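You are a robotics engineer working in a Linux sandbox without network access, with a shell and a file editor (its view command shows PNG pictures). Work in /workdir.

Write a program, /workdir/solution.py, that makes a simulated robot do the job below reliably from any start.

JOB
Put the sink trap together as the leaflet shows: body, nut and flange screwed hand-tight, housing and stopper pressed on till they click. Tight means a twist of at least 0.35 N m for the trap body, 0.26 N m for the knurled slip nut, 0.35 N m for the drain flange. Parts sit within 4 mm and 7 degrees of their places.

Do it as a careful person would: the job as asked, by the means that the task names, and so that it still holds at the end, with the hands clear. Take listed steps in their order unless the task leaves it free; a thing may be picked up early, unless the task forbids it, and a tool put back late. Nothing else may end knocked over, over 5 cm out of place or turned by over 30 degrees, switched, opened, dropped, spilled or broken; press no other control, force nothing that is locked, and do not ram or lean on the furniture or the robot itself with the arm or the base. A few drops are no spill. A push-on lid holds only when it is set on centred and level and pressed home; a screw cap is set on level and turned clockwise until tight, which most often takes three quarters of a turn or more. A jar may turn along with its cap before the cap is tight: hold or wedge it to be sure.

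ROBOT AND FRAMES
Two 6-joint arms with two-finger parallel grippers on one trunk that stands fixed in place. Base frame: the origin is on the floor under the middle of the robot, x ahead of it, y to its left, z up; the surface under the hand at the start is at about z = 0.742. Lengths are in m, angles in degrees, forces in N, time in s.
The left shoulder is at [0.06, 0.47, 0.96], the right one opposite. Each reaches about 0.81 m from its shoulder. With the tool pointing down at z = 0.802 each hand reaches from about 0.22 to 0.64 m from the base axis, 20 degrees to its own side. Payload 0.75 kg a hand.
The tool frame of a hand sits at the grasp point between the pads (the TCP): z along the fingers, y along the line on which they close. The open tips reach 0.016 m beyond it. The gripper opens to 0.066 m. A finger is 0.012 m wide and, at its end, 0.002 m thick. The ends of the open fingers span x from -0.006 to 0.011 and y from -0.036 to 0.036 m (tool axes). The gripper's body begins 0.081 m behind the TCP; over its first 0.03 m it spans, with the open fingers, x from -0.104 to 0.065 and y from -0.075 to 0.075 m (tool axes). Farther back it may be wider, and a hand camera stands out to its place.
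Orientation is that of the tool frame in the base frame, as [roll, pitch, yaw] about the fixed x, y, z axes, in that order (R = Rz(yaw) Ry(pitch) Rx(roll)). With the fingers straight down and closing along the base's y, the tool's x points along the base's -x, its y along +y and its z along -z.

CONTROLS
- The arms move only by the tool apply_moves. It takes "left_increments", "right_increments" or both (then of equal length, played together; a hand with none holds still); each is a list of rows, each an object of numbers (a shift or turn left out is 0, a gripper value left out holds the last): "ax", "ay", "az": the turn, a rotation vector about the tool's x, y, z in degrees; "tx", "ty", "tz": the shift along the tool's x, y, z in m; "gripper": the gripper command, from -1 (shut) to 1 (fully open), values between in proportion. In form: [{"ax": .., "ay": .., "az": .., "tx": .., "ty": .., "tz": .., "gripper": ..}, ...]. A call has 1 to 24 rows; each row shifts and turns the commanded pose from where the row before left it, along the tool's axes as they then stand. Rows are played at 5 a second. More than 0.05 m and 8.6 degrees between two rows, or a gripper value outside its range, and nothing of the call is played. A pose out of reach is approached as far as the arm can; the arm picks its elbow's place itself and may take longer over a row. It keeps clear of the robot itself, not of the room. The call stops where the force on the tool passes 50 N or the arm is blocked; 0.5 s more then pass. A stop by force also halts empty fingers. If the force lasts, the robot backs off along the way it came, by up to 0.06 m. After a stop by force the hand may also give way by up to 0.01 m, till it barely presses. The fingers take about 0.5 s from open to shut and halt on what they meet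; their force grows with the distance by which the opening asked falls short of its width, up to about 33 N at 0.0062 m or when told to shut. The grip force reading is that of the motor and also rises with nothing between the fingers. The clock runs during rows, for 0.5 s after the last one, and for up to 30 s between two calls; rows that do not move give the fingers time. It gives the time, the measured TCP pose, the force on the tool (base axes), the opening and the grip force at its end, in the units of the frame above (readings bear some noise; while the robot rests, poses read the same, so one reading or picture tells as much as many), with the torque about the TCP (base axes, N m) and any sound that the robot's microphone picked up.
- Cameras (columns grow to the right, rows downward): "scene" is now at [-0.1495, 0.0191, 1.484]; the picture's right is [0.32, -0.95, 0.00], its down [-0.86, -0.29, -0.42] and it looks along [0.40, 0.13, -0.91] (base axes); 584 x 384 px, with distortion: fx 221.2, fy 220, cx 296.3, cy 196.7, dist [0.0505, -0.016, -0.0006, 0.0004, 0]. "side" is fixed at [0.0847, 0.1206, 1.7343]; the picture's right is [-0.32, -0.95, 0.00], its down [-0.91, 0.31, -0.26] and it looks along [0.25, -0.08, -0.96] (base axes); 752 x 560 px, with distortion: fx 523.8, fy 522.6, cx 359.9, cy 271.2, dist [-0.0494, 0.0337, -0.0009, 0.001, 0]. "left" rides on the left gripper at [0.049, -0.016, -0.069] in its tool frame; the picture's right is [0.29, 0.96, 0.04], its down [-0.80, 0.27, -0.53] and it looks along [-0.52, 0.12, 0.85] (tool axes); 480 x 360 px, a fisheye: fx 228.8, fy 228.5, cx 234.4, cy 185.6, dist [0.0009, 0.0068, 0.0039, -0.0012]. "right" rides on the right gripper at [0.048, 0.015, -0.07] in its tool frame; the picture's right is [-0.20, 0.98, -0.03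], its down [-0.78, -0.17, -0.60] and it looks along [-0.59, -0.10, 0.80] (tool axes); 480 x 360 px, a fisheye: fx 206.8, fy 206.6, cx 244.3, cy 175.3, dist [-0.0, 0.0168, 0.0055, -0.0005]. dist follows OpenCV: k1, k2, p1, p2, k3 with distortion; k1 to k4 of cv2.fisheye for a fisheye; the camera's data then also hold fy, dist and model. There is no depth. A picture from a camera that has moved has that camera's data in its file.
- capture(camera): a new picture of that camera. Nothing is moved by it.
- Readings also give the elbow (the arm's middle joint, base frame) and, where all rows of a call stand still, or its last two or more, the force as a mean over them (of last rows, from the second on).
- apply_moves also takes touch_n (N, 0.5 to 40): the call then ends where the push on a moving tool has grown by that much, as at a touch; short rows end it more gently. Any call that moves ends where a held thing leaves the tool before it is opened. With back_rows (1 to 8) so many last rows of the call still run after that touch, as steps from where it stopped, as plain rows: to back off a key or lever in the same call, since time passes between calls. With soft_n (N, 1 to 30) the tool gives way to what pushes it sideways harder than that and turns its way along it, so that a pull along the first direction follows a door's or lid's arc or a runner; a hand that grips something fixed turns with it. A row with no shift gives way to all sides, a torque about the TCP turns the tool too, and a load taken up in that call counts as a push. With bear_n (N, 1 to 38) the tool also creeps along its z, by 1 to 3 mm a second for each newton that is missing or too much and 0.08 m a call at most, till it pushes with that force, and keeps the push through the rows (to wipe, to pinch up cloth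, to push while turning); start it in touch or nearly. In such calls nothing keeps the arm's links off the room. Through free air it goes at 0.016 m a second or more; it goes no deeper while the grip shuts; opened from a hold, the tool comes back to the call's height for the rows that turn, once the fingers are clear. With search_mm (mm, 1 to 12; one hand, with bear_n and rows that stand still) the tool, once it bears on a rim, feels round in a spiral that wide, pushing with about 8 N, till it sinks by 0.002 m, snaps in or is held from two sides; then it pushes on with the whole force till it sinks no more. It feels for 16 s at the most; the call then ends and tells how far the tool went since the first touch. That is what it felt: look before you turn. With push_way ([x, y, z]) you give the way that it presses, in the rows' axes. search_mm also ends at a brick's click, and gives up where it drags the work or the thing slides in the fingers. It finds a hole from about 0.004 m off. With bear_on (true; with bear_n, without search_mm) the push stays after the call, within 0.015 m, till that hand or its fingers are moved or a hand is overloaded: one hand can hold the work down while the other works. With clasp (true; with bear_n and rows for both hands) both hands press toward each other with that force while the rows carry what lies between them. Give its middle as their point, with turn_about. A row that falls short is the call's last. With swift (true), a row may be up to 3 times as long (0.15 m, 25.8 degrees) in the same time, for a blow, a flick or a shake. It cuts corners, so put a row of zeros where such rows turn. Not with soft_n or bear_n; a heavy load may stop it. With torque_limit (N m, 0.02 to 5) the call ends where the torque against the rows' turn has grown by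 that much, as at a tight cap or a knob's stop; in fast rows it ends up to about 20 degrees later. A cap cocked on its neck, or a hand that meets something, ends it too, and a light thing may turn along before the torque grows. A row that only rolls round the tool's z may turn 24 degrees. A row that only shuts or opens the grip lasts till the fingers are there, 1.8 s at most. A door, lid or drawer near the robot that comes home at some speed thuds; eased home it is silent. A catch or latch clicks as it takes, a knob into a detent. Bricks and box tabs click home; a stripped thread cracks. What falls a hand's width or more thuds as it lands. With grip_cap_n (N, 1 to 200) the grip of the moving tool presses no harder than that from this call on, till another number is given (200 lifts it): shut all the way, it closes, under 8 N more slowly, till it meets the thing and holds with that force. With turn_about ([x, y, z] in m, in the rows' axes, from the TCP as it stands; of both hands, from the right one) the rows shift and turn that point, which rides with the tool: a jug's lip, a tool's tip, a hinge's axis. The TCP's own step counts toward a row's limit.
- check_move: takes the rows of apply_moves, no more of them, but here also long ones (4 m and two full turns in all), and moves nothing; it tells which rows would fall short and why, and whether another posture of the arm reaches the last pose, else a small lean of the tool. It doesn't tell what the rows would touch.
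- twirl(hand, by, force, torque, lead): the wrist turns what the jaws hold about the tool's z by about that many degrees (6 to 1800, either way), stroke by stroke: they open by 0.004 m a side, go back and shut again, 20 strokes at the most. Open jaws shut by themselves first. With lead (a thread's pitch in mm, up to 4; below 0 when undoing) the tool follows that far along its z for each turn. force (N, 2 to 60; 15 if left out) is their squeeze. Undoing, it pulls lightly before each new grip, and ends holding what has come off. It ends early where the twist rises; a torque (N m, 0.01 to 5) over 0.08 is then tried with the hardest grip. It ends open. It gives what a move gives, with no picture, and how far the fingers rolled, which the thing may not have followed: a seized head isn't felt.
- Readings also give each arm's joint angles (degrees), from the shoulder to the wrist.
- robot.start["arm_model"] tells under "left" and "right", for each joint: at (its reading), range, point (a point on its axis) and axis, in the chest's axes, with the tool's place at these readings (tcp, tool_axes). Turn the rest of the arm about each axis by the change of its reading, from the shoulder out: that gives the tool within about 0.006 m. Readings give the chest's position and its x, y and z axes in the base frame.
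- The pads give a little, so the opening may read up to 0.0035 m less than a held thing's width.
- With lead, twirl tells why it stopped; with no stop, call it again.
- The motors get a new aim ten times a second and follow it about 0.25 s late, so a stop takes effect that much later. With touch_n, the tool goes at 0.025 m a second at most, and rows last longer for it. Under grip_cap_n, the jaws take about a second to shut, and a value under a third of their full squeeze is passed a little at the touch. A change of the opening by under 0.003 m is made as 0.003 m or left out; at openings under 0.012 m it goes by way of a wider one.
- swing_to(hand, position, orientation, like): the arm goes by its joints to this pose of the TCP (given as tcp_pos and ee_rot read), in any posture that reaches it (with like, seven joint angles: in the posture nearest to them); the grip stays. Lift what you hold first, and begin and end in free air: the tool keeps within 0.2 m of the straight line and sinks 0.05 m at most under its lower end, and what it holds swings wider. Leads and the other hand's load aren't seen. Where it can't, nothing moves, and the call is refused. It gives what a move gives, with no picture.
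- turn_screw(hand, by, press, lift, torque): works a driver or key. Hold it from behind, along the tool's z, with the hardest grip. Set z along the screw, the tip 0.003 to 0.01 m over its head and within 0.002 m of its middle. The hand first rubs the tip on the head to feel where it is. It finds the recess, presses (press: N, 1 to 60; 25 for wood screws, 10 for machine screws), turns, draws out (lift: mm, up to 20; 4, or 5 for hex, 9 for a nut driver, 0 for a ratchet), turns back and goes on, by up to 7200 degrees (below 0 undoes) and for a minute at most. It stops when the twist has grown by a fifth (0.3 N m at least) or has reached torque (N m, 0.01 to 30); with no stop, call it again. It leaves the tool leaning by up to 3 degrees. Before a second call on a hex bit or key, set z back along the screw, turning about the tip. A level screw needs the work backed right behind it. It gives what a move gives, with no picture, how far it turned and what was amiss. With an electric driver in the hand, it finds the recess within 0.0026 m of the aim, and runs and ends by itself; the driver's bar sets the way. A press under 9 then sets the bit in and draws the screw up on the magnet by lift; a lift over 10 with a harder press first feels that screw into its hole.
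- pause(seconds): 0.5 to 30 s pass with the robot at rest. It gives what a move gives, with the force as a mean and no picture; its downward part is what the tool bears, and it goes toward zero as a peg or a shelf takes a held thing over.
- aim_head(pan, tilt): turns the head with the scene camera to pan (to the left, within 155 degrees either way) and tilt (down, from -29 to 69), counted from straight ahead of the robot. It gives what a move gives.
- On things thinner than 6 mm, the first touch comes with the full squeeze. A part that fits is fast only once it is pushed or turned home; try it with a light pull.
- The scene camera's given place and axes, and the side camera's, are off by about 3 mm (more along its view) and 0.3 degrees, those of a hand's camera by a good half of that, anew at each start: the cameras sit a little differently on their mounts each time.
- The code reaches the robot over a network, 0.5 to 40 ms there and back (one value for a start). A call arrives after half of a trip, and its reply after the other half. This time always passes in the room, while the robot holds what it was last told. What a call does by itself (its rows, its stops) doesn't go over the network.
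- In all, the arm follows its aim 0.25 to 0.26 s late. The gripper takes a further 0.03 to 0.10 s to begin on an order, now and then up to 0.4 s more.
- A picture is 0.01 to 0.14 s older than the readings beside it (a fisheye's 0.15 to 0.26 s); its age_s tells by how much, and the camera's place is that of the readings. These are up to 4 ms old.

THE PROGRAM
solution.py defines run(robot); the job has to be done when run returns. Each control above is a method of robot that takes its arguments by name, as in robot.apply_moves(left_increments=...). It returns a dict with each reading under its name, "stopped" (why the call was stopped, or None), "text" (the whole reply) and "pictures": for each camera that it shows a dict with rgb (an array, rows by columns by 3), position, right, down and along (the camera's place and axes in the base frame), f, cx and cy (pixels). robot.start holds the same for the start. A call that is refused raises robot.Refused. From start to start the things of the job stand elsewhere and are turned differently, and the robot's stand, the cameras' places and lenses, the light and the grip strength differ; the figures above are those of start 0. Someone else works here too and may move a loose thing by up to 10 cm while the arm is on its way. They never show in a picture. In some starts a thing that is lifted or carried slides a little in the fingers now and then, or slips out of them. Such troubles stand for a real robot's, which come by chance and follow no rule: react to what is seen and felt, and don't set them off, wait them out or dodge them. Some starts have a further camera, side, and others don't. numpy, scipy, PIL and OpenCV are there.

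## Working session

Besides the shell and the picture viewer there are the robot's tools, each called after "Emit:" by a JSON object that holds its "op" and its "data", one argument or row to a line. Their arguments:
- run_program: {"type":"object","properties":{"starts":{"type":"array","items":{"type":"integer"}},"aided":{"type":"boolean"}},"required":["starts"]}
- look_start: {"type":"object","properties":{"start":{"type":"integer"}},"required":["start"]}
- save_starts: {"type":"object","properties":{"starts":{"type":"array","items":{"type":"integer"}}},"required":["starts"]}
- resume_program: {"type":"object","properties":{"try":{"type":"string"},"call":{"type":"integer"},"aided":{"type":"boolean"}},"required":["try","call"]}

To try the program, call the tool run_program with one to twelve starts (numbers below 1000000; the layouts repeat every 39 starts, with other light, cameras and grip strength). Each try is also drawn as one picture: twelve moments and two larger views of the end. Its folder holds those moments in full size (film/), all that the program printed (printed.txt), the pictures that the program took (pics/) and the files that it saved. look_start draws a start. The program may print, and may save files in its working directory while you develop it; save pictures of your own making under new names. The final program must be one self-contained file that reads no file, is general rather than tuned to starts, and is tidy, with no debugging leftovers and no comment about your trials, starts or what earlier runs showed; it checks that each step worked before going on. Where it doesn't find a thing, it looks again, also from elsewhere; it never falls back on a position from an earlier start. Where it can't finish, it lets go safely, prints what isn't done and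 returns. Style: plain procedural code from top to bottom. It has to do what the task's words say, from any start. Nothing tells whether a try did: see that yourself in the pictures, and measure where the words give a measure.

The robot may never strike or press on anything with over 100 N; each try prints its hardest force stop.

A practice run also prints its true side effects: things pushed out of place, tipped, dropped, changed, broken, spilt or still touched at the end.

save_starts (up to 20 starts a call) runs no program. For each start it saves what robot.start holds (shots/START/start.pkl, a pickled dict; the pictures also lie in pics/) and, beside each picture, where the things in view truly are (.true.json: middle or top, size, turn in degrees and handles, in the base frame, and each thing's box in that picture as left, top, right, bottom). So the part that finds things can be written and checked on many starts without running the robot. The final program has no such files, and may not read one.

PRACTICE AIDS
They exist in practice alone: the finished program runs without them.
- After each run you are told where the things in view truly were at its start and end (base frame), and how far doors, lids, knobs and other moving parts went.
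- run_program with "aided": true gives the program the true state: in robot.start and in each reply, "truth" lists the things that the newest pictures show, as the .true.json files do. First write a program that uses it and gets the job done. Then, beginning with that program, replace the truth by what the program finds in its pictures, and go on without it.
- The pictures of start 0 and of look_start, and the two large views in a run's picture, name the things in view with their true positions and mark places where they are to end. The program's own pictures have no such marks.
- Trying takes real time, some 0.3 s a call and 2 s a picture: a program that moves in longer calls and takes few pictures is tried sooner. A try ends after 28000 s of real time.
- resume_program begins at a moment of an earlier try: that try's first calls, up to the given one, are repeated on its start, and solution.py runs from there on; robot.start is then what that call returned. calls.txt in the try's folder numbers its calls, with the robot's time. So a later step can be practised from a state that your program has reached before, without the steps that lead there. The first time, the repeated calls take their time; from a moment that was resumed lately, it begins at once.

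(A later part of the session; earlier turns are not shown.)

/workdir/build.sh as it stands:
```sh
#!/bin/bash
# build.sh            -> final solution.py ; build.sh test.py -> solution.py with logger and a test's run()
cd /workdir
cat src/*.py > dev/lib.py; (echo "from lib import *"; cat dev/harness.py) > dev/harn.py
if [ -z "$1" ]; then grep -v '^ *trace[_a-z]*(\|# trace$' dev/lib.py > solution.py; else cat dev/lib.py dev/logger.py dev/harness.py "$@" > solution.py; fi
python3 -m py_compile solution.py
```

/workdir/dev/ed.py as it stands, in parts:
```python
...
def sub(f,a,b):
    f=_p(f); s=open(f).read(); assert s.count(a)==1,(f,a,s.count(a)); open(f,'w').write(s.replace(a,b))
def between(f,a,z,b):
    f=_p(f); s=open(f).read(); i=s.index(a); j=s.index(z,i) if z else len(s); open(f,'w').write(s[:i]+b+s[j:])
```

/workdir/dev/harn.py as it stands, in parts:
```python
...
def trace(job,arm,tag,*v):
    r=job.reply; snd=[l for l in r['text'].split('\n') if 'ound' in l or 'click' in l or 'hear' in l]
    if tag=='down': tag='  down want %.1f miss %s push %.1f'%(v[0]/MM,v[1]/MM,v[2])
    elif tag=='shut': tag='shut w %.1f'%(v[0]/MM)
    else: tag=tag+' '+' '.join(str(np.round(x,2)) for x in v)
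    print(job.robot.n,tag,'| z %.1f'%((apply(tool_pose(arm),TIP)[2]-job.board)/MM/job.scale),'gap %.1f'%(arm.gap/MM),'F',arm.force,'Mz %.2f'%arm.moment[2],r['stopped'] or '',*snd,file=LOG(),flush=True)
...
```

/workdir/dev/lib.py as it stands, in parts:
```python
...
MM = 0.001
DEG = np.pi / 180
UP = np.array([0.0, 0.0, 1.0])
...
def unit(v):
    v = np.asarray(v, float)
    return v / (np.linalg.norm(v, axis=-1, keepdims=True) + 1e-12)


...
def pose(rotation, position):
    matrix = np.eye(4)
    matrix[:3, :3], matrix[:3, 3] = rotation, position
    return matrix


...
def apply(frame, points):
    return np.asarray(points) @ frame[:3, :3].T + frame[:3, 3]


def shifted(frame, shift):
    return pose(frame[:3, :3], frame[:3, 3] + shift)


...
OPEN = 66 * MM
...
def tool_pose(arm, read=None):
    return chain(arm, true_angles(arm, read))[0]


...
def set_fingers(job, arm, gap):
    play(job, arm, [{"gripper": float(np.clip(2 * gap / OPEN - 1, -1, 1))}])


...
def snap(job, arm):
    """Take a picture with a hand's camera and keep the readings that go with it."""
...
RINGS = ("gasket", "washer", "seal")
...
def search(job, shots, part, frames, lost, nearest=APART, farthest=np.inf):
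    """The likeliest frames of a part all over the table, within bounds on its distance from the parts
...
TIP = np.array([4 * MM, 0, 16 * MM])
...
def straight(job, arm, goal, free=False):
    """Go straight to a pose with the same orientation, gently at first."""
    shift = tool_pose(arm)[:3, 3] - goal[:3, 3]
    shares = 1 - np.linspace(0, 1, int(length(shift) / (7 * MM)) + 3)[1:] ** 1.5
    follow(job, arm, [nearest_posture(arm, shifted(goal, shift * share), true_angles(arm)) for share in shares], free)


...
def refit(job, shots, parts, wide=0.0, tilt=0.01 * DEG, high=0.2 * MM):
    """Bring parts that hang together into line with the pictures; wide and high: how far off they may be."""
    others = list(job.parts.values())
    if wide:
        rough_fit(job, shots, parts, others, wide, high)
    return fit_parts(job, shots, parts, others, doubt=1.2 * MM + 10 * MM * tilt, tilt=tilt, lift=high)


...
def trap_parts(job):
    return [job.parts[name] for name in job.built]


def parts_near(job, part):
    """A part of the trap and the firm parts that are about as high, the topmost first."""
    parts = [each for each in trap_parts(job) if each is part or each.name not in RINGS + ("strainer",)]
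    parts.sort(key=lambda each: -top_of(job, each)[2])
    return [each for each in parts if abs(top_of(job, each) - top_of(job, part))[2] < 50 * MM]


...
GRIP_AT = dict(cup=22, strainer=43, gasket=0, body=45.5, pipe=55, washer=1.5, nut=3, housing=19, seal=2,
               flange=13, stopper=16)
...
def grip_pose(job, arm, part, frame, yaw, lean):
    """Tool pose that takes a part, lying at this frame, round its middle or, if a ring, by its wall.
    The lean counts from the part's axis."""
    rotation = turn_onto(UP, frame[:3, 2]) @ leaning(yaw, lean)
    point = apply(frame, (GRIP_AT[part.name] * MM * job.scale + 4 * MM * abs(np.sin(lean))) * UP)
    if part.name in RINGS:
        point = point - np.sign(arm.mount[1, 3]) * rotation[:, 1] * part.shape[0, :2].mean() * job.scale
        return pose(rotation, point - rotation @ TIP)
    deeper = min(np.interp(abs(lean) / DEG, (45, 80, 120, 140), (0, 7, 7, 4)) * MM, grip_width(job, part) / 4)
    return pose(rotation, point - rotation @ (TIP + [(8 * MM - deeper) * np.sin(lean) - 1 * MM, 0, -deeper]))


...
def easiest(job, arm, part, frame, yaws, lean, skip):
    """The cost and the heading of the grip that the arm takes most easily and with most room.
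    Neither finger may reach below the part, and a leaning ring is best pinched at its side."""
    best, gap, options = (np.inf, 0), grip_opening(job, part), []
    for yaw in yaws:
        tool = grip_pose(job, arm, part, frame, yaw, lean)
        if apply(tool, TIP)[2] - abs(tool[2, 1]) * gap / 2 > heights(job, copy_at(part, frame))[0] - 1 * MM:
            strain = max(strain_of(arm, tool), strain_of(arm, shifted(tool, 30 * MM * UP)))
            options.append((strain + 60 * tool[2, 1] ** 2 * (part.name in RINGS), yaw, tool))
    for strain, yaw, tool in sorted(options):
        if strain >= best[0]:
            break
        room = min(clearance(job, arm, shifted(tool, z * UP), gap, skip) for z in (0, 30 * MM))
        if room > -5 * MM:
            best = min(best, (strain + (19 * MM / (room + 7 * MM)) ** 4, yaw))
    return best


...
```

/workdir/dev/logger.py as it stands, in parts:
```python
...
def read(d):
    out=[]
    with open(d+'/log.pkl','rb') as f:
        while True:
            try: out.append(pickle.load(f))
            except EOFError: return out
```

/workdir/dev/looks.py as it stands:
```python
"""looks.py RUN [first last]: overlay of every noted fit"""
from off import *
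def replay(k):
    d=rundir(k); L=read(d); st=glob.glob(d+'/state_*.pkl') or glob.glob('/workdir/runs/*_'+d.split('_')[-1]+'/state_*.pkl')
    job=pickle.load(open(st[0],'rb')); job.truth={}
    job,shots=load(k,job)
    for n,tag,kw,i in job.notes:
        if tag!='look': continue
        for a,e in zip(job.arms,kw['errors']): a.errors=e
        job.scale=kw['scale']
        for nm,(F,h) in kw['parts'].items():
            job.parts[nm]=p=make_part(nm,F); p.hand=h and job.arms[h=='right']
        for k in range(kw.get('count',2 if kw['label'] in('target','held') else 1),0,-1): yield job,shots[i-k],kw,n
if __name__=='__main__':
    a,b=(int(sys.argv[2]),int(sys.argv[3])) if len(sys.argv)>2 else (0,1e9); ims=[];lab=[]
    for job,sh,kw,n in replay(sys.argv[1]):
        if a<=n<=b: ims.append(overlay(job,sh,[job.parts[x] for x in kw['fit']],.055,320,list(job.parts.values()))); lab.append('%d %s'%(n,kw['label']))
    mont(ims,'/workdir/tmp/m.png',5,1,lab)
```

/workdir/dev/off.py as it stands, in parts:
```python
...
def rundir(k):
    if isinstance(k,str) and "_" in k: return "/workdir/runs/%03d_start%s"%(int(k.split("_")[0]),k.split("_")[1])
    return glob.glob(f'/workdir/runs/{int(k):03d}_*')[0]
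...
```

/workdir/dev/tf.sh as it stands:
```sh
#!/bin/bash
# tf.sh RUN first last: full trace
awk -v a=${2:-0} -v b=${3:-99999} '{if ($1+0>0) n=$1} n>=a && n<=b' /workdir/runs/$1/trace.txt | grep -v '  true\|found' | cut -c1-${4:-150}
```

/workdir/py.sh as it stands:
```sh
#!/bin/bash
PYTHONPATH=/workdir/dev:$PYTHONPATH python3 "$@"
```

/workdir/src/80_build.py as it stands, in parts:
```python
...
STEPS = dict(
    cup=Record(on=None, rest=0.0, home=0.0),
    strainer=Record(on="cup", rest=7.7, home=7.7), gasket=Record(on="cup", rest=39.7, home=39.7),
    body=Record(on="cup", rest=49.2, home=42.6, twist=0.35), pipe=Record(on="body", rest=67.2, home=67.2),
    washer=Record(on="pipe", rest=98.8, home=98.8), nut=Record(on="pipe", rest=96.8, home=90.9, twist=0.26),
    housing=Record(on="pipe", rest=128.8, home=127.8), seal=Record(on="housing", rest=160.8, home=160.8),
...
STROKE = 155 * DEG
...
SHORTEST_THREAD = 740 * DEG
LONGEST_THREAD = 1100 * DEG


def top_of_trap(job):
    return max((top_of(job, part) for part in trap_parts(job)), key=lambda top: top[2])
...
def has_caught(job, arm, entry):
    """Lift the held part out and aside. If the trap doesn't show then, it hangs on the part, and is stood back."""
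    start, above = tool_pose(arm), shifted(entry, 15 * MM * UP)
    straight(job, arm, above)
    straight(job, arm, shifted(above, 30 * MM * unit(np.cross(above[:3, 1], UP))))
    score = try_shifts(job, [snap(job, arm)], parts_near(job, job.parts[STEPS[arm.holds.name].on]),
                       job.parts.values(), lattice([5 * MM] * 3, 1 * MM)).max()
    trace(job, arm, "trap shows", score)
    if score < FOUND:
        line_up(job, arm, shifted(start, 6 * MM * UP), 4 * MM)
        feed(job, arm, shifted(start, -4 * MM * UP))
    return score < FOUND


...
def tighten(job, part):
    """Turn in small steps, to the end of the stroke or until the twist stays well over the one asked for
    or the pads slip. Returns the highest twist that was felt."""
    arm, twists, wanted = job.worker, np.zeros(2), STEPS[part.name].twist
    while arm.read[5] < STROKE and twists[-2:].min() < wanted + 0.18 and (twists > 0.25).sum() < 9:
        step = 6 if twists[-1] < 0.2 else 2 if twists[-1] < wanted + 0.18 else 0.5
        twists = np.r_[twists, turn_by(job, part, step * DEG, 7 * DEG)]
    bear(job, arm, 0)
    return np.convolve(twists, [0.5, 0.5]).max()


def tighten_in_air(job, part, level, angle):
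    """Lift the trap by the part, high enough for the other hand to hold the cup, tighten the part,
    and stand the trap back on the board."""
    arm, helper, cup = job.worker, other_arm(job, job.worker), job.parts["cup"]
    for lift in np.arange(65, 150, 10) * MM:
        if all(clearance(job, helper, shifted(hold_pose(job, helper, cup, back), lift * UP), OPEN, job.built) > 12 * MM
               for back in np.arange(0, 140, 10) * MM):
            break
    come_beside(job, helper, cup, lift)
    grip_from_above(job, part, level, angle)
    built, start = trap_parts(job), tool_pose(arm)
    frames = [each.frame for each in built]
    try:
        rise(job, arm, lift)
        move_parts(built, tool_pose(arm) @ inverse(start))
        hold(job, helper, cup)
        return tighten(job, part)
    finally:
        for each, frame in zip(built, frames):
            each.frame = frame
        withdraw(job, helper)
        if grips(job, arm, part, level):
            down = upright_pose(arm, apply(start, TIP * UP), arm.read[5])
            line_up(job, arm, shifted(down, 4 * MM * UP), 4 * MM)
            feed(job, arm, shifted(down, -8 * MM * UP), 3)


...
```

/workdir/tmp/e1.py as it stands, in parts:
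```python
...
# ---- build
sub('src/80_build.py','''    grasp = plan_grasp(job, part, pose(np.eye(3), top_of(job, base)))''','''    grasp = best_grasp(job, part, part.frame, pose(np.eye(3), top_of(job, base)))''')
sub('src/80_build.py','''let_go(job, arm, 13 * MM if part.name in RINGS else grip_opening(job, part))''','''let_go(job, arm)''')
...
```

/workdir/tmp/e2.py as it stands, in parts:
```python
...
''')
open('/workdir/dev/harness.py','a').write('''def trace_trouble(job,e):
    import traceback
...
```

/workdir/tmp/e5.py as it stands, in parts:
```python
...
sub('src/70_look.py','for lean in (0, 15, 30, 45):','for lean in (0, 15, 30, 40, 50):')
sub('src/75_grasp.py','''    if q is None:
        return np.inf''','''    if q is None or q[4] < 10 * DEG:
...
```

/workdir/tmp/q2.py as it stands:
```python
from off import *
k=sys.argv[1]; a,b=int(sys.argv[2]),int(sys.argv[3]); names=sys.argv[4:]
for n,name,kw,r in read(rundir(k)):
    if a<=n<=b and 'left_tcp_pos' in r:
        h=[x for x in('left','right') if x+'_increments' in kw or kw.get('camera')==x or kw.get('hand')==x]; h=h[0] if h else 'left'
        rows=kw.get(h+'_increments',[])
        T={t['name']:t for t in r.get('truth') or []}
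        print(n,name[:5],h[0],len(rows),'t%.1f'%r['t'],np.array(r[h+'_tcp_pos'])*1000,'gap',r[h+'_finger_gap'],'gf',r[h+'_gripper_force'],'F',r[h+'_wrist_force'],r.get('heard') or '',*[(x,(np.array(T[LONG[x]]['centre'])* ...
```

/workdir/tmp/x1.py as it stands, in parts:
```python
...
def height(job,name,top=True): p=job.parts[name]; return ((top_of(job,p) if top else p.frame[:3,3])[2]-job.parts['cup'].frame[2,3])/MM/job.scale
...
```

```bash
cd /workdir && ./py.sh dev/looks.py 63_45 328 328; grep -n "def finger_hulls" -B3 -A14 src/*.py | cut -c1-170; dev/tf.sh 063_start45 88 700 170 | grep 'fit ' | cut -c1-150 | awk 'NR%2==1' | head -20
```

```text
src/35_calib.py-7-ERROR_SPREAD = np.r_[np.array([1.5, 1, 1, 3, 3, 3, 0.6, 0.8, 0.8]) * DEG, [2 * MM] * 3, [0.2 * DEG] * 3]
src/35_calib.py-8-
src/35_calib.py-9-
src/35_calib.py:10:def finger_hulls(gap, margin=0.0):
src/35_calib.py-11-    """Corners of the convex pieces that make up both fingers, in the tool's frame."""
src/35_calib.py-12-    levels = np.array([(16, -1, 7.3, 3), (0, -9, 11, 9), (-56, -34, 27, 30), (-80, -34, 27, 36)]) * MM
src/35_calib.py-13-    return [np.array([[x, side * (gap / 2 + y), z] for z, low, high, thick in levels[k:k + 2]
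src/35_calib.py-14-                      for x in (low, high + margin) for y in (0, thick)]) for side in (-1, 1) for k in range(3)]
src/35_calib.py-15-
src/35_calib.py-16-
src/35_calib.py-17-def paint_hull(mask, pixels):
src/35_calib.py-18-    cv2.fillConvexPoly(mask, cv2.convexHull(np.round(pixels).astype(np.int32)), 0)
src/35_calib.py-19-
src/35_calib.py-20-
src/35_calib.py-21-def clear_view(shot):
src/35_calib.py-22-    """Mask of the picture without the fingers and the lens's dark rim."""
src/35_calib.py-23-    if shot.clear is None:
src/35_calib.py-24-        mask = np.zeros(shot.lens["rgb"].shape[:2], np.uint8)
92 fit flange x1  score 0.53 moved [-0.08  0.27 -0.09] tilt [ 0.00  0.00] z 1.4 | err [ 5.15 -1.32  1.54] ttilt 0 yaw -171.0
106 fit flange x1 held score 0.65 moved [-2.39  0.66 -0.23] tilt [ 0.94 -0.33] z 26.4 | err [ 2.93  0.10  1.25] ttilt 0 yaw -171.0
188 fit flange x1 held score 0.55 moved [ 0.69  1.97 -0.86] tilt [ 0.12  0.05] z 47.5 | err [ 4.28  0.56  0.39] ttilt 180 yaw -86.0
191 fit flange x1 held score 0.48 moved [ 0.91 -0.66  0.04] tilt [ 49.59 -28.70] z 58.6 | err [ 6.39 -0.43  1.78] ttilt 90 yaw 59.0
246 fit flange x1  score 0.29 moved [ 0.13 -0.25 -5.93] tilt [ 50.18 -27.61] z 23.2 | err [ 5.65 -1.52 -4.44] ttilt 90 yaw 60.0
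269 fit flange x1 held score 0.55 moved [ 0.58  1.50  2.15] tilt [ 50.13 -27.75] z 51.5 | err [ 5.61 -0.37 -1.94] ttilt 90 yaw 60.0
272 fit flange x1 held score 0.64 moved [ 0.74 -0.00  0.29] tilt [ 0.00  0.35] z 30.4 | err [ 3.16  0.59  1.06] ttilt 1 yaw -152.0
395 fit stopper x1  score 0.15 moved [ 0.52  2.47 -6.68] tilt [-52.10  23.64] z 7.7 | err [ 1210.83   982.83   737.21] ttilt 52 yaw 141.0
449 fit housing x1  score 0.51 moved [-0.53  0.09  1.13] tilt [-0.00  0.00] z 0.5 | err [ 0.08 -0.75  0.21] ttilt 0 yaw 138.0
468 fit housing x1 held score 0.44 moved [ 0.98  0.89 -0.20] tilt [ 2.71  0.31] z 23.2 | err [ 2.54 -1.34 -0.25] ttilt 0 yaw 137.0
551 fit housing x1 held score 0.53 moved [-0.26 -0.55  1.39] tilt [-0.44 -0.78] z 62.1 | err [ 2.18  1.59  0.70] ttilt 179 yaw -171.0
554 fit housing x1 held score 0.50 moved [-0.04  0.06  0.05] tilt [ 49.86  28.23] z 54.2 | err [ 0.40 -1.46 -0.37] ttilt 91 yaw -62.0
611 fit housing x1  score 0.39 moved [-0.53 -0.30 -0.68] tilt [ 49.48  28.86] z 26.4 | err [ 0.15 -1.13 -0.02] ttilt 90 yaw -61.0
642 fit housing x1 held score 0.55 moved [-0.79  1.29  0.62] tilt [ 49.52  28.82] z 52.3 | err [-0.30 -0.74  0.64] ttilt 90 yaw -61.0
645 fit housing x1 held score 0.41 moved [-0.67  0.11 -1.21] tilt [ 5.71  1.50] z 26.7 | err [ 0.92 -1.09 -0.00] ttilt 0 yaw -62.0
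```

View /workdir/tmp/m.png

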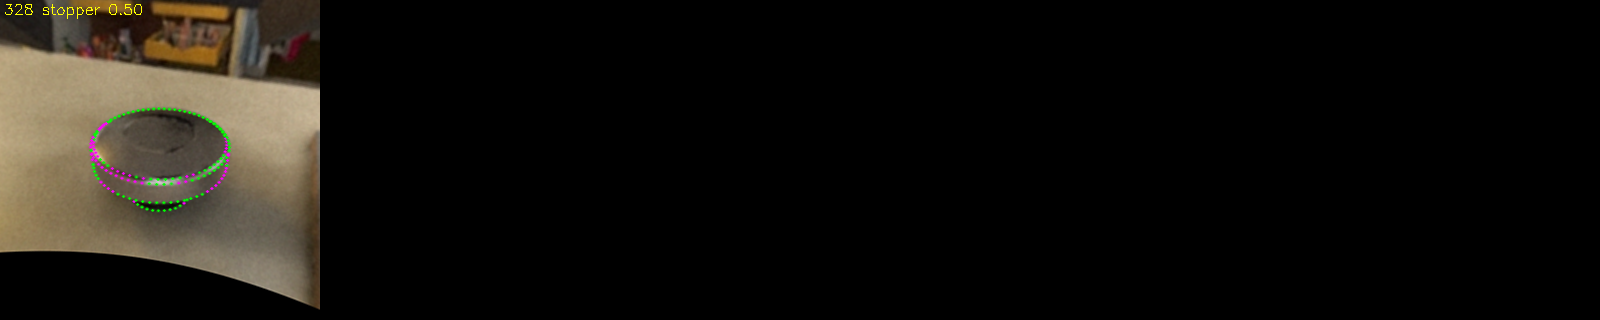

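```bash
cd /workdir && ./py.sh tmp/q2.py 63_48 405 408 cup body | cut -c1-190; cat dev/audit.py | head -40; cat > tmp/r3.py <<'E'
import glob,re,numpy as np
# the last tightening steps of each part: twist and gap
for f in sorted(glob.glob('runs/0[56]*_start*/trace.txt')):
    if int(f[5:8]) not in (58,59,62): continue
    name=None; seq=[]
    def flush():
        t=[s for s in seq if s[0]>.2]
        if len(t)>=2 and (min(s[1] for s in seq)<seq[0][1]-.45 or min(s[0] for s in seq[-2:])<(.44 if name=='nut' else .53)):
            k=[s[0]>.2 for s in seq].index(True)
            print(f[6:8]+'_'+f.split('start')[1].split('/')[0],name,'gap0 %.1f'%seq[0][1],' '.join('%.2f/%.1f'%(s[0],s[1]-seq[0][1]) for s in seq[k:k+12]))
    for l in open(f):
        m=re.search(r'===== take (\w+)',l)
        if m or ' shut w' in l: flush(); seq=[]
        if m: name=m.group(1)
        m=re.search(r' turn .*gap (\S+) .*Mz (\S+)',l)
        if m: seq.append((float(m.group(2)),float(m.group(1))))
E
python3 tmp/r3.py
```

```text
405 apply l 1 t539.1 [400.80 -89.60 854.90] gap 0.0396 gf 31.2 F [-1.6, 1.7, 4.3]  ('cup', [400, -92, 768], 0, 0.0) ('body', [395, -102, 821], 0, 151.0)
406 apply l 9 t541.4 [399.10 -86.30 855.60] gap 0.0396 gf 31.0 F [7.0, -11.6, -6.4]  ('cup', [397, -87, 769], 2, 0.0) ('body', [393, -98, 821], 2, 151.0)
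407 apply l 8 t543.5 [ 415.20 -112.90  871.80] gap 0.0396 gf 31.6 F [-5.4, 8.1, -5.1]  ('cup', [414, -114, 785], 1, 0.0) ('body', [409, -124, 837], 1, 151.0)
from off import *
import re
for k in sys.argv[1:]:
    d=rundir(k); L=read(d); T={}; Y={}; s=None
    pairs=dict(body='cup',nut='body',flange='housing'); hist={p:{} for p in pairs}
    for n,name,kw,r in L:
        now={t['name']:t for t in r.get('truth') or []}; T.update(now)
        if s is None and 'inlet pipe' in now: s=now['inlet pipe']['size'][2]/.075
        for p,ref in pairs.items():
            if LONG[p] in now and LONG[ref] in now: hist[p][n]=now[LONG[ref]]['yaw']-now[LONG[p]]['yaw']
    tw={}; rings={}; rests={}
    for l in open(d+'/trace.txt'):
        w=l.split()
        if '===== take' in l: cur=w[3]
        if w[1]=='turn': tw.setdefault(cur,[]).append((int(w[0]),float(w[2]),float(re.search(r'Mz (\S+)',l)[1]),float(w[5])))
        if w[1]=='ring': rings.setdefault(cur[0],[]).append(w[2][:2] if w[2]=='spread' else w[2][0]+'%.0f'%float(w[3]))
        if w[1]=='rests': rests.setdefault(cur[:3],[]).append(round(float(w[2])))
    out=[]
    for p,v in tw.items():
        v=np.array(v); after=[y for n,y in hist[p].items() if n>=v[-1,0]]
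        out.append('%s %.0f° %.2f/%.2f back %s'%(p,v[-1,1],np.convolve(v[-12:,2],[.5,.5]).max(),np.convolve(-v[-12:,3],[.5,.5]).max(),'%.0f'%((after[0]-after[-1]+180)%360-180) if after else '?'))
    if T:
        c=true_part(T,'cup',s).frame[:3,3]
        e={p:(true_part(T,p,s).frame[:3,3]-c-UP*STEPS[p].home*MM*s)/MM for p in SHAPES}; wp=max(e,key=lambda p:length(e[p])); wt=max(SHAPES,key=lambda p:T[LONG[p]].get('tilt',0))
        out.append('off %s %.1f tilt %s %d'%(wp,length(e[wp]),wt,T[LONG[wt]].get('tilt',0)))
    print(k,' | '.join(out)); print('     ',*[a+':'+' '.join(b) for a,b in rings.items()],{a:b for a,b in rests.items() if len(b)>1} or '')
58_22 flange gap0 58.8 0.35/0.0 0.45/-0.3 0.51/-0.3 0.55/-0.8 0.58/-0.8
58_25 body gap0 34.9 0.22/0.0 0.25/0.0 0.18/0.0 0.25/0.0 0.21/0.0 0.15/-0.1 0.25/-0.1
58_43 flange gap0 51.8 0.32/0.0 0.41/0.0 0.50/0.0 0.50/-0.4 0.49/-0.4 0.58/-0.7 0.61/-0.7
58_46 nut gap0 44.4 0.23/0.0 0.26/0.0
58_52 nut gap0 49.7 0.23/0.0 0.24/0.0 0.26/0.0 0.26/0.0 0.33/0.0 0.32/0.0 0.31/0.0 0.33/0.0 0.33/0.0 0.32/0.0 0.47/0.0
59_25 body gap0 34.8 0.22/0.0 0.19/0.0 0.24/0.0 0.24/0.0 0.23/0.0 0.28/0.0
59_25 nut gap0 43.8 0.25/0.0 0.21/0.0 0.23/0.0 0.23/0.0 0.20/0.0
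59_43 flange gap0 51.8 0.43/0.0 0.52/-0.4 0.56/-0.4 0.57/-0.7
59_54 nut gap0 51.7 0.31/-1.2 0.42/-1.2 0.47/-1.2 0.48/-1.2
59_55 nut gap0 52.4 0.23/0.0 0.24/0.0 0.22/0.0 0.26/0.0 0.25/0.0 0.31/0.0 0.33/0.0 0.33/0.0 0.32/0.0 0.39/0.0 0.37/0.0 0.44/0.0
59_55 flange gap0 60.5 0.32/-0.6 0.40/-0.6 0.54/-0.6 0.53/-0.6
59_56 body gap0 38.1 0.24/0.0 0.23/0.0 0.20/0.0 0.24/0.0 0.20/0.0
59_56 nut gap0 49.0 0.24/-0.7 0.27/-0.7 0.27/-0.7 0.30/-0.7 0.32/-0.7 0.37/-0.7 0.32/-0.7 0.38/-0.7 0.44/-0.7 0.48/-0.7
59_56 flange gap0 58.5 0.39/0.0 0.34/-0.4 0.24/-0.4 0.03/-1.0 0.33/-1.7 0.44/-1.7 0.51/-1.7 0.58/-1.7 0.59/-1.7
59_59 body gap0 55.1 0.34/0.0 0.45/0.0 0.50/0.0 0.19/0.0 0.38/0.0 0.47/0.2 0.43/0.2 0.37/0.2 0.30/0.0 0.19/-0.2 0.08/-1.4 0.61/-1.5
59_59 nut gap0 49.8 0.29/-1.0 0.27/-1.0 0.27/-1.2 0.36/-1.0 0.28/-1.2 0.38/-1.2 0.46/-1.2 0.39/-1.2 0.20/-1.2 0.35/-1.2
59_59 flange gap0 57.7 0.30/-0.6 0.41/-0.8 0.53/-0.8 0.51/-0.8 0.57/-0.6 0.63/-0.8
62_40 body gap0 50.8 0.37/-0.3 0.37/-0.6 0.43/-0.9 0.48/-0.9 0.47/-1.2 0.46/-1.5 0.52/-1.5 0.63/-1.5 0.64/-1.5
62_40 nut gap0 45.9 0.34/0.0 0.33/0.0 0.35/0.0 0.37/0.0 0.39/0.0 0.39/0.0 0.44/0.0 0.41/0.0 0.53/0.0
62_40 flange gap0 52.4 0.44/0.0 0.55/0.0
62_41 body gap0 40.5 0.22/0.0 0.24/0.0 0.23/0.0 0.26/0.0
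62_41 nut gap0 51.3 0.21/-0.3 0.26/-0.3
62_41 nut gap0 50.7 0.35/0.0 0.34/-0.3 0.36/-0.3 0.34/-0.3 0.42/-0.3 0.40/-0.6 0.52/-0.6 0.53/-0.6
62_42 nut gap0 44.9 0.24/-0.4 0.32/-0.4
62_60 body gap0 52.0 0.27/0.0 0.34/0.0 0.32/0.0 0.34/0.0 0.27/0.0 0.03/-0.5 0.12/-1.6 0.54/-1.6 0.52/-1.6 0.53/-1.6 0.53/-1.6
62_60 nut gap0 45.5 0.28/0.0 0.30/0.0 0.32/0.0 0.34/0.0 0.33/0.0 0.31/0.0 0.35/0.0 0.36/0.0 0.37/0.0
62_60 flange gap0 55.4 0.31/0.0 0.45/0.0 0.40/0.0 0.36/-0.3 0.25/-0.3 0.16/-0.8 0.28/-1.6 0.42/-1.6 0.57/-1.6 0.58/-1.6
62_61 nut gap0 49.0 0.27/0.0 0.27/0.0 0.27/0.0 0.37/0.0 0.36/0.0 0.38/0.0 0.42/0.0 0.46/0.0 0.43/0.0
62_61 flange gap0 58.8 0.43/0.0 0.46/-0.1 0.55/-0.5 0.52/-0.5 0.58/-0.9 0.55/-0.9
62_62 body gap0 54.4 0.24/0.0 0.32/0.0 0.43/0.0 0.42/0.0 0.34/0.0 0.11/-1.0 0.17/-1.6 0.52/-1.6 0.57/-1.6 0.61/-1.6
62_62 nut gap0 49.3 0.22/0.0 0.20/0.0 0.18/0.0 0.19/-0.3 0.25/-1.3 0.27/-1.3 0.28/-1.3 0.25/-1.3 0.34/-1.3 0.43/-1.3 0.43/-1.3 0.49/-1.3
62_63 nut gap0 51.5 0.33/0.0 0.33/0.0 0.34/0.0 0.37/0.0 0.39/0.0 0.44/0.0 0.40/0.0 0.44/0.0 0.43/0.0
```

```bash
cd /workdir && sed -n '/^def friction/,$p' src/20_arm.py; cat > tmp/q3.py <<'E'
from off import *
for n,name,kw,r in read(rundir(sys.argv[1])):
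    if int(sys.argv[2])<=n<=int(sys.argv[3]) and name=='apply_moves':
        h=sys.argv[4]; print(n,np.array(r[h+'_joint angles']),np.array(r[h+'_tcp_pos'])*1e3,r['stopped'],[l for l in r['text'].split('\n') if 'reach' in l or 'short' in l])
E
./py.sh tmp/q3.py 63_48 400 412 left
```

```text
def friction(arm, q):
    """How far a motor's aim gets ahead before the joint moves."""
    return (np.array([0.12, 0, 0.3, 0.1, 0.12, 0.2]) + levers(arm, q) * [0, 1.3, 0, 0, 0, 0]) * DEG + arm.play


def lead(arm, q):
    """How far the motors' aim must lie beyond the true angles q, against sag and friction."""
    sag = levers(arm, q) * [0, 1.8, 1.8, 0, 1.0, 0] * DEG
    return arm.side * friction(arm, q) - sag + arm.bias - joint_errors(arm, q) @ arm.errors[:9]


def rows_between(arm, first, last):
    """Rows that take the commanded pose from one set of motor aims to the next. The shoulder can lift
    an outstretched arm only slowly."""
    step = inverse(chain(arm, first)[0]) @ chain(arm, last)[0]
    spin = turn_vector(step[:3, :3]) / DEG
    lift = np.interp(levers(arm, first)[1], (0.5, 0.72), (6, 1)) * DEG
    if length(step[:3, 3]) > 0.048 or length(spin) > 8.5 or first[1] - last[1] > lift:
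        middle = (first + last) / 2
        return rows_between(arm, first, middle) + rows_between(arm, middle, last)
    return [dict(zip(("tx", "ty", "tz", "ax", "ay", "az"), np.r_[step[:3, 3], spin].tolist()))]


def learn_lag(arm, goal):
    """Adapt the sag and friction figures to where a free move has ended."""
    miss = np.clip(goal - true_angles(arm), -DEG, DEG) * (abs(arm.side) > 0.99)
    arm.bias += 0.4 * miss
    arm.play = np.clip(arm.play + 0.15 * miss * arm.side, -0.1 * DEG * np.array([1, 4, 3, 1, 1, 1]), 0.6 * DEG)


def play(job, arm, rows):
    """Play rows. A stop leaves the motors' aim where the arm has got to."""
    for k in range(0, len(rows), 24):
        reply = take_readings(job, job.robot.apply_moves(**{arm.name + "_increments": rows[k:k + 24]}))
        if reply["stopped"] or "out of reach" in reply["text"]:
            arm.aim = arm.read
            raise RuntimeError("the %s arm was stopped: %s" % (arm.name, reply["stopped"] or "out of reach"))


def drive(job, arm, aims, rest=0):
    """Take the motors through a list of aims."""
    rows = [row for one, two in zip([arm.aim] + aims, aims) for row in rows_between(arm, one, two)]
    play(job, arm, rows + [{"tz": 0.0}] * rest)
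    arm.aim = aims[-1]


def roll(job, arm, angle, pace):
    """Turn the hand about its own axis, by at most pace a row."""
    count = int(abs(angle) / pace) + 1
    play(job, arm, [{"az": float(angle / DEG / count)}] * count)
    arm.aim = arm.aim + angle * np.eye(6)[5]


def follow(job, arm, path, free=True):
    """Run through true joint angles, one a row."""
    aims, before = [], true_angles(arm)
    for q in path:
        arm.side = np.clip(arm.side + (q - before) / (0.08 * DEG), -1, 1)
        aims.append(q + lead(arm, q))
        before = q
    drive(job, arm, aims, rest=1)
    if free:
        learn_lag(arm, before)


def creep(job, arm, point, ahead, aside):
    """Move a point that rides on the tool ahead, and aside as far as neither shoulder nor elbow has to turn
    back. The commanded orientation stays as it is, since small turns are carried out in jerks."""
    q = true_angles(arm)
    slope = jacobian(arm, q, point)
    if abs(aside @ unit(slope[:3, 0])) > 0.15 * MM:
        side = np.sign(aside @ slope[:3, 0])
        aside = aside + 0.8 * (side - arm.side[0]) * friction(arm, q)[0] * slope[:3, 0]
        arm.side[0] = side
    along, across = np.linalg.solve(slope, np.c_[np.r_[ahead, 0, 0, 0], np.r_[aside, 0, 0, 0]]).T
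    across[[1, 2, 4]] /= max(1, *(-across * arm.side / np.maximum(along * arm.side, 1e-9))[1:3])
    drive(job, arm, [solve(arm, shifted(chain(arm, arm.aim)[0], slope[:3] @ (along + across)), arm.aim, margin=False)])


def swing(job, arm, q):
    """Go to joint angles by the robot's own joint move; this also makes the motors' aim known."""
    arm.side = np.clip(arm.side + (q - true_angles(arm)) / (0.08 * DEG), -1, 1)
    aim = q + lead(arm, q)
    tool = chain(arm, aim)[0]
    take_readings(job, job.robot.swing_to(
        hand=arm.name, position=tool[:3, 3].tolist(), like=np.insert(aim * arm.sign / DEG, 2, 0).tolist(),
        orientation=Rotation.from_matrix(tool[:3, :3]).as_euler("xyz", degrees=True).tolist()))
    arm.aim = aim


def set_fingers(job, arm, gap):
    play(job, arm, [{"gripper": float(np.clip(2 * gap / OPEN - 1, -1, 1))}])
400 [ 58.70  49.30   0.00  56.40   0.00  45.10   1.80] [399.60 -87.40 854.90] None []
401 [ 58.70  49.30   0.00  56.40   0.00  44.90   1.80] [399.90 -87.80 854.90] None []
402 [ 58.70  49.40   0.00  56.40   0.00  44.80   1.80] [400.00 -88.10 855.00] None []
403 [ 58.70  49.40   0.00  56.40   0.00  44.60   1.80] [400.30 -88.40 855.00] None []
404 [ 58.70  49.40   0.00  56.40   0.00  44.20   1.80] [400.60 -89.40 854.90] None []
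405 [ 58.60  49.50   0.00  56.40   0.00  44.10   1.70] [400.80 -89.60 854.90] None []
406 [ 58.50  49.90   0.00  54.60   0.60  47.70   1.20] [399.10 -86.30 855.60] None []
407 [ 58.50  58.80   0.00  34.40   0.50  58.20   1.20] [ 415.20 -112.90  871.80] None []
409 [ 58.60  50.70   0.00  53.30   0.00  48.30   1.80] [401.10 -87.90 855.10] None []
410 [ 58.60  49.80   0.00  54.70   0.00  47.20   1.70] [400.80 -87.10 857.50] None []
411 [58.80 49.80  0.00 52.30 -0.10 49.30  2.10] [400.20 -91.90 870.40] None []
412 [ 58.80  49.80   0.00  52.50   0.30  48.00   1.20] [400.90 -94.60 870.80] None []
```

```bash
cd /workdir && cat > tmp/e.py <<'E'
import sys; sys.path.insert(0,'/workdir/dev')
from ed import *
sub('75_grasp','np.interp(abs(lean) / DEG, (45, 80, 120, 140), (0, 7, 7, 4))','np.interp(abs(lean) / DEG, (40, 80), (0, 7))')
sub('75_grasp','''    point = apply(frame, (GRIP_AT[part.name] * MM * job.scale + 4 * MM * abs(np.sin(lean))) * UP)
    if part.name in RINGS:
        point = point - np.sign(arm.mount[1, 3]) * rotation[:, 1] * part.shape[0, :2].mean() * job.scale
        return pose(rotation, point - rotation @ TIP)
''','''    level = GRIP_AT[part.name] * MM * job.scale + 4 * MM * abs(np.sin(lean))
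    if part.name in RINGS:
        wall = np.sign(arm.mount[1, 3]) * part.shape[0, :2].mean() * job.scale
        return pose(rotation, apply(frame, level * UP) - rotation @ (TIP + [0, wall, 0]))
    point = apply(frame, min(level, (part.shape[-1, 3] - 7.2 * MM) * job.scale) * UP)
''')
sub('75_grasp','strain + 60 * tool[2, 1] ** 2 * (part.name in RINGS)','strain + 60 * tool[2, 1] ** 2')
sub('75_grasp','Neither finger may reach below the part, and a leaning ring is best pinched at its side.','Neither finger may reach below the part, and both are best at the same height.')
sub('80_build','''    start, above = tool_pose(arm), shifted(entry, 15 * MM * UP)
    straight(job, arm, above)
    straight(job, arm, shifted(above, 30 * MM * unit(np.cross(above[:3, 1], UP))))
''','''    start = tool_pose(arm)
    for aside in (0, 0, 30 * MM):
        straight(job, arm, shifted(entry, 20 * MM * UP + aside * np.cross(entry[:3, 1], UP)))
''')
between('80_build','''    arm, twists, wanted = job.worker, np.zeros(2)''','''        twists = np.r_[twists, turn_by''','''    arm, twists, wanted = job.worker, np.zeros(2), STEPS[part.name].twist + 0.16
    least_gap = arm.gap - ROLLED_OFF
    while arm.read[5] < STROKE and twists[-2:].min() < wanted and (twists > 0.25).sum() < 14 and arm.gap > least_gap:
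        step = 6 if twists[-1] < 0.2 else 2 if twists[-1] < wanted else 0.5
''')
sub('80_build','''def tighten_in_air(''','''def grip_anew(job, part):
    """Take a part by its middle again while the other hand holds the trap."""
    arm = job.worker
    set_fingers(job, arm, OPEN)
    refit(job, [snap(job, arm)], parts_near(job, part), wide=18 * MM, high=8 * MM)
    tool = tool_pose(arm)
    straight(job, arm, shifted(tool, (part.frame[:3, 3] - apply(tool, TIP)) * [1, 1, 0]))
    set_fingers(job, arm, 0)
    trace(job, arm, "gripped anew", (part.frame[:3, 3] - apply(tool, TIP)) / MM, (part.frame[:3, 3] - apply(tool_pose(arm), TIP)) / MM)


def tighten_in_air(''')
sub('80_build','''    built, start = trap_parts(job), tool_pose(arm)
''','''    built, start, least_gap = trap_parts(job), tool_pose(arm), arm.gap - ROLLED_OFF
''')
sub('80_build','''        return tighten(job, part)
    finally''','''        twist = tighten(job, part)
        if arm.gap <= least_gap:
            grip_anew(job, part)
        return twist
    finally''')
sub('80_build','''LONGEST_THREAD = 1100 * DEG
''','''LONGEST_THREAD = 1100 * DEG
# Slipping pads can roll a part out to one side; the fingers then close by this much and more.
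ROLLED_OFF = 2.2 * MM
''')
E
python3 tmp/e.py; sed -n '/^def tighten(/,/^def above_home/p' src/80_build.py | head -16
cat > tmp/t6.py <<'E'
import os
K=int(os.getcwd().split('start')[1]) if 'start' in os.getcwd() else -1
_tighten=tighten
def tighten(job,part):
    t=_tighten(job,part)
    if K in (47,49) and part.name!='flange' and t>.3: grip_anew(job,part)
    return t
E
./build.sh tmp/t6.py
```

```text
def tighten(job, part):
    """Turn in small steps, to the end of the stroke or until the twist stays well over the one asked for
    or the pads slip. Returns the highest twist that was felt."""
    arm, twists, wanted = job.worker, np.zeros(2), STEPS[part.name].twist + 0.16
    least_gap = arm.gap - ROLLED_OFF
    while arm.read[5] < STROKE and twists[-2:].min() < wanted and (twists > 0.25).sum() < 14 and arm.gap > least_gap:
        step = 6 if twists[-1] < 0.2 else 2 if twists[-1] < wanted else 0.5
        twists = np.r_[twists, turn_by(job, part, step * DEG, 7 * DEG)]
    bear(job, arm, 0)
    return np.convolve(twists, [0.5, 0.5]).max()


def grip_anew(job, part):
    """Take a part by its middle again while the other hand holds the trap."""
    arm = job.worker
    set_fingers(job, arm, OPEN)
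```

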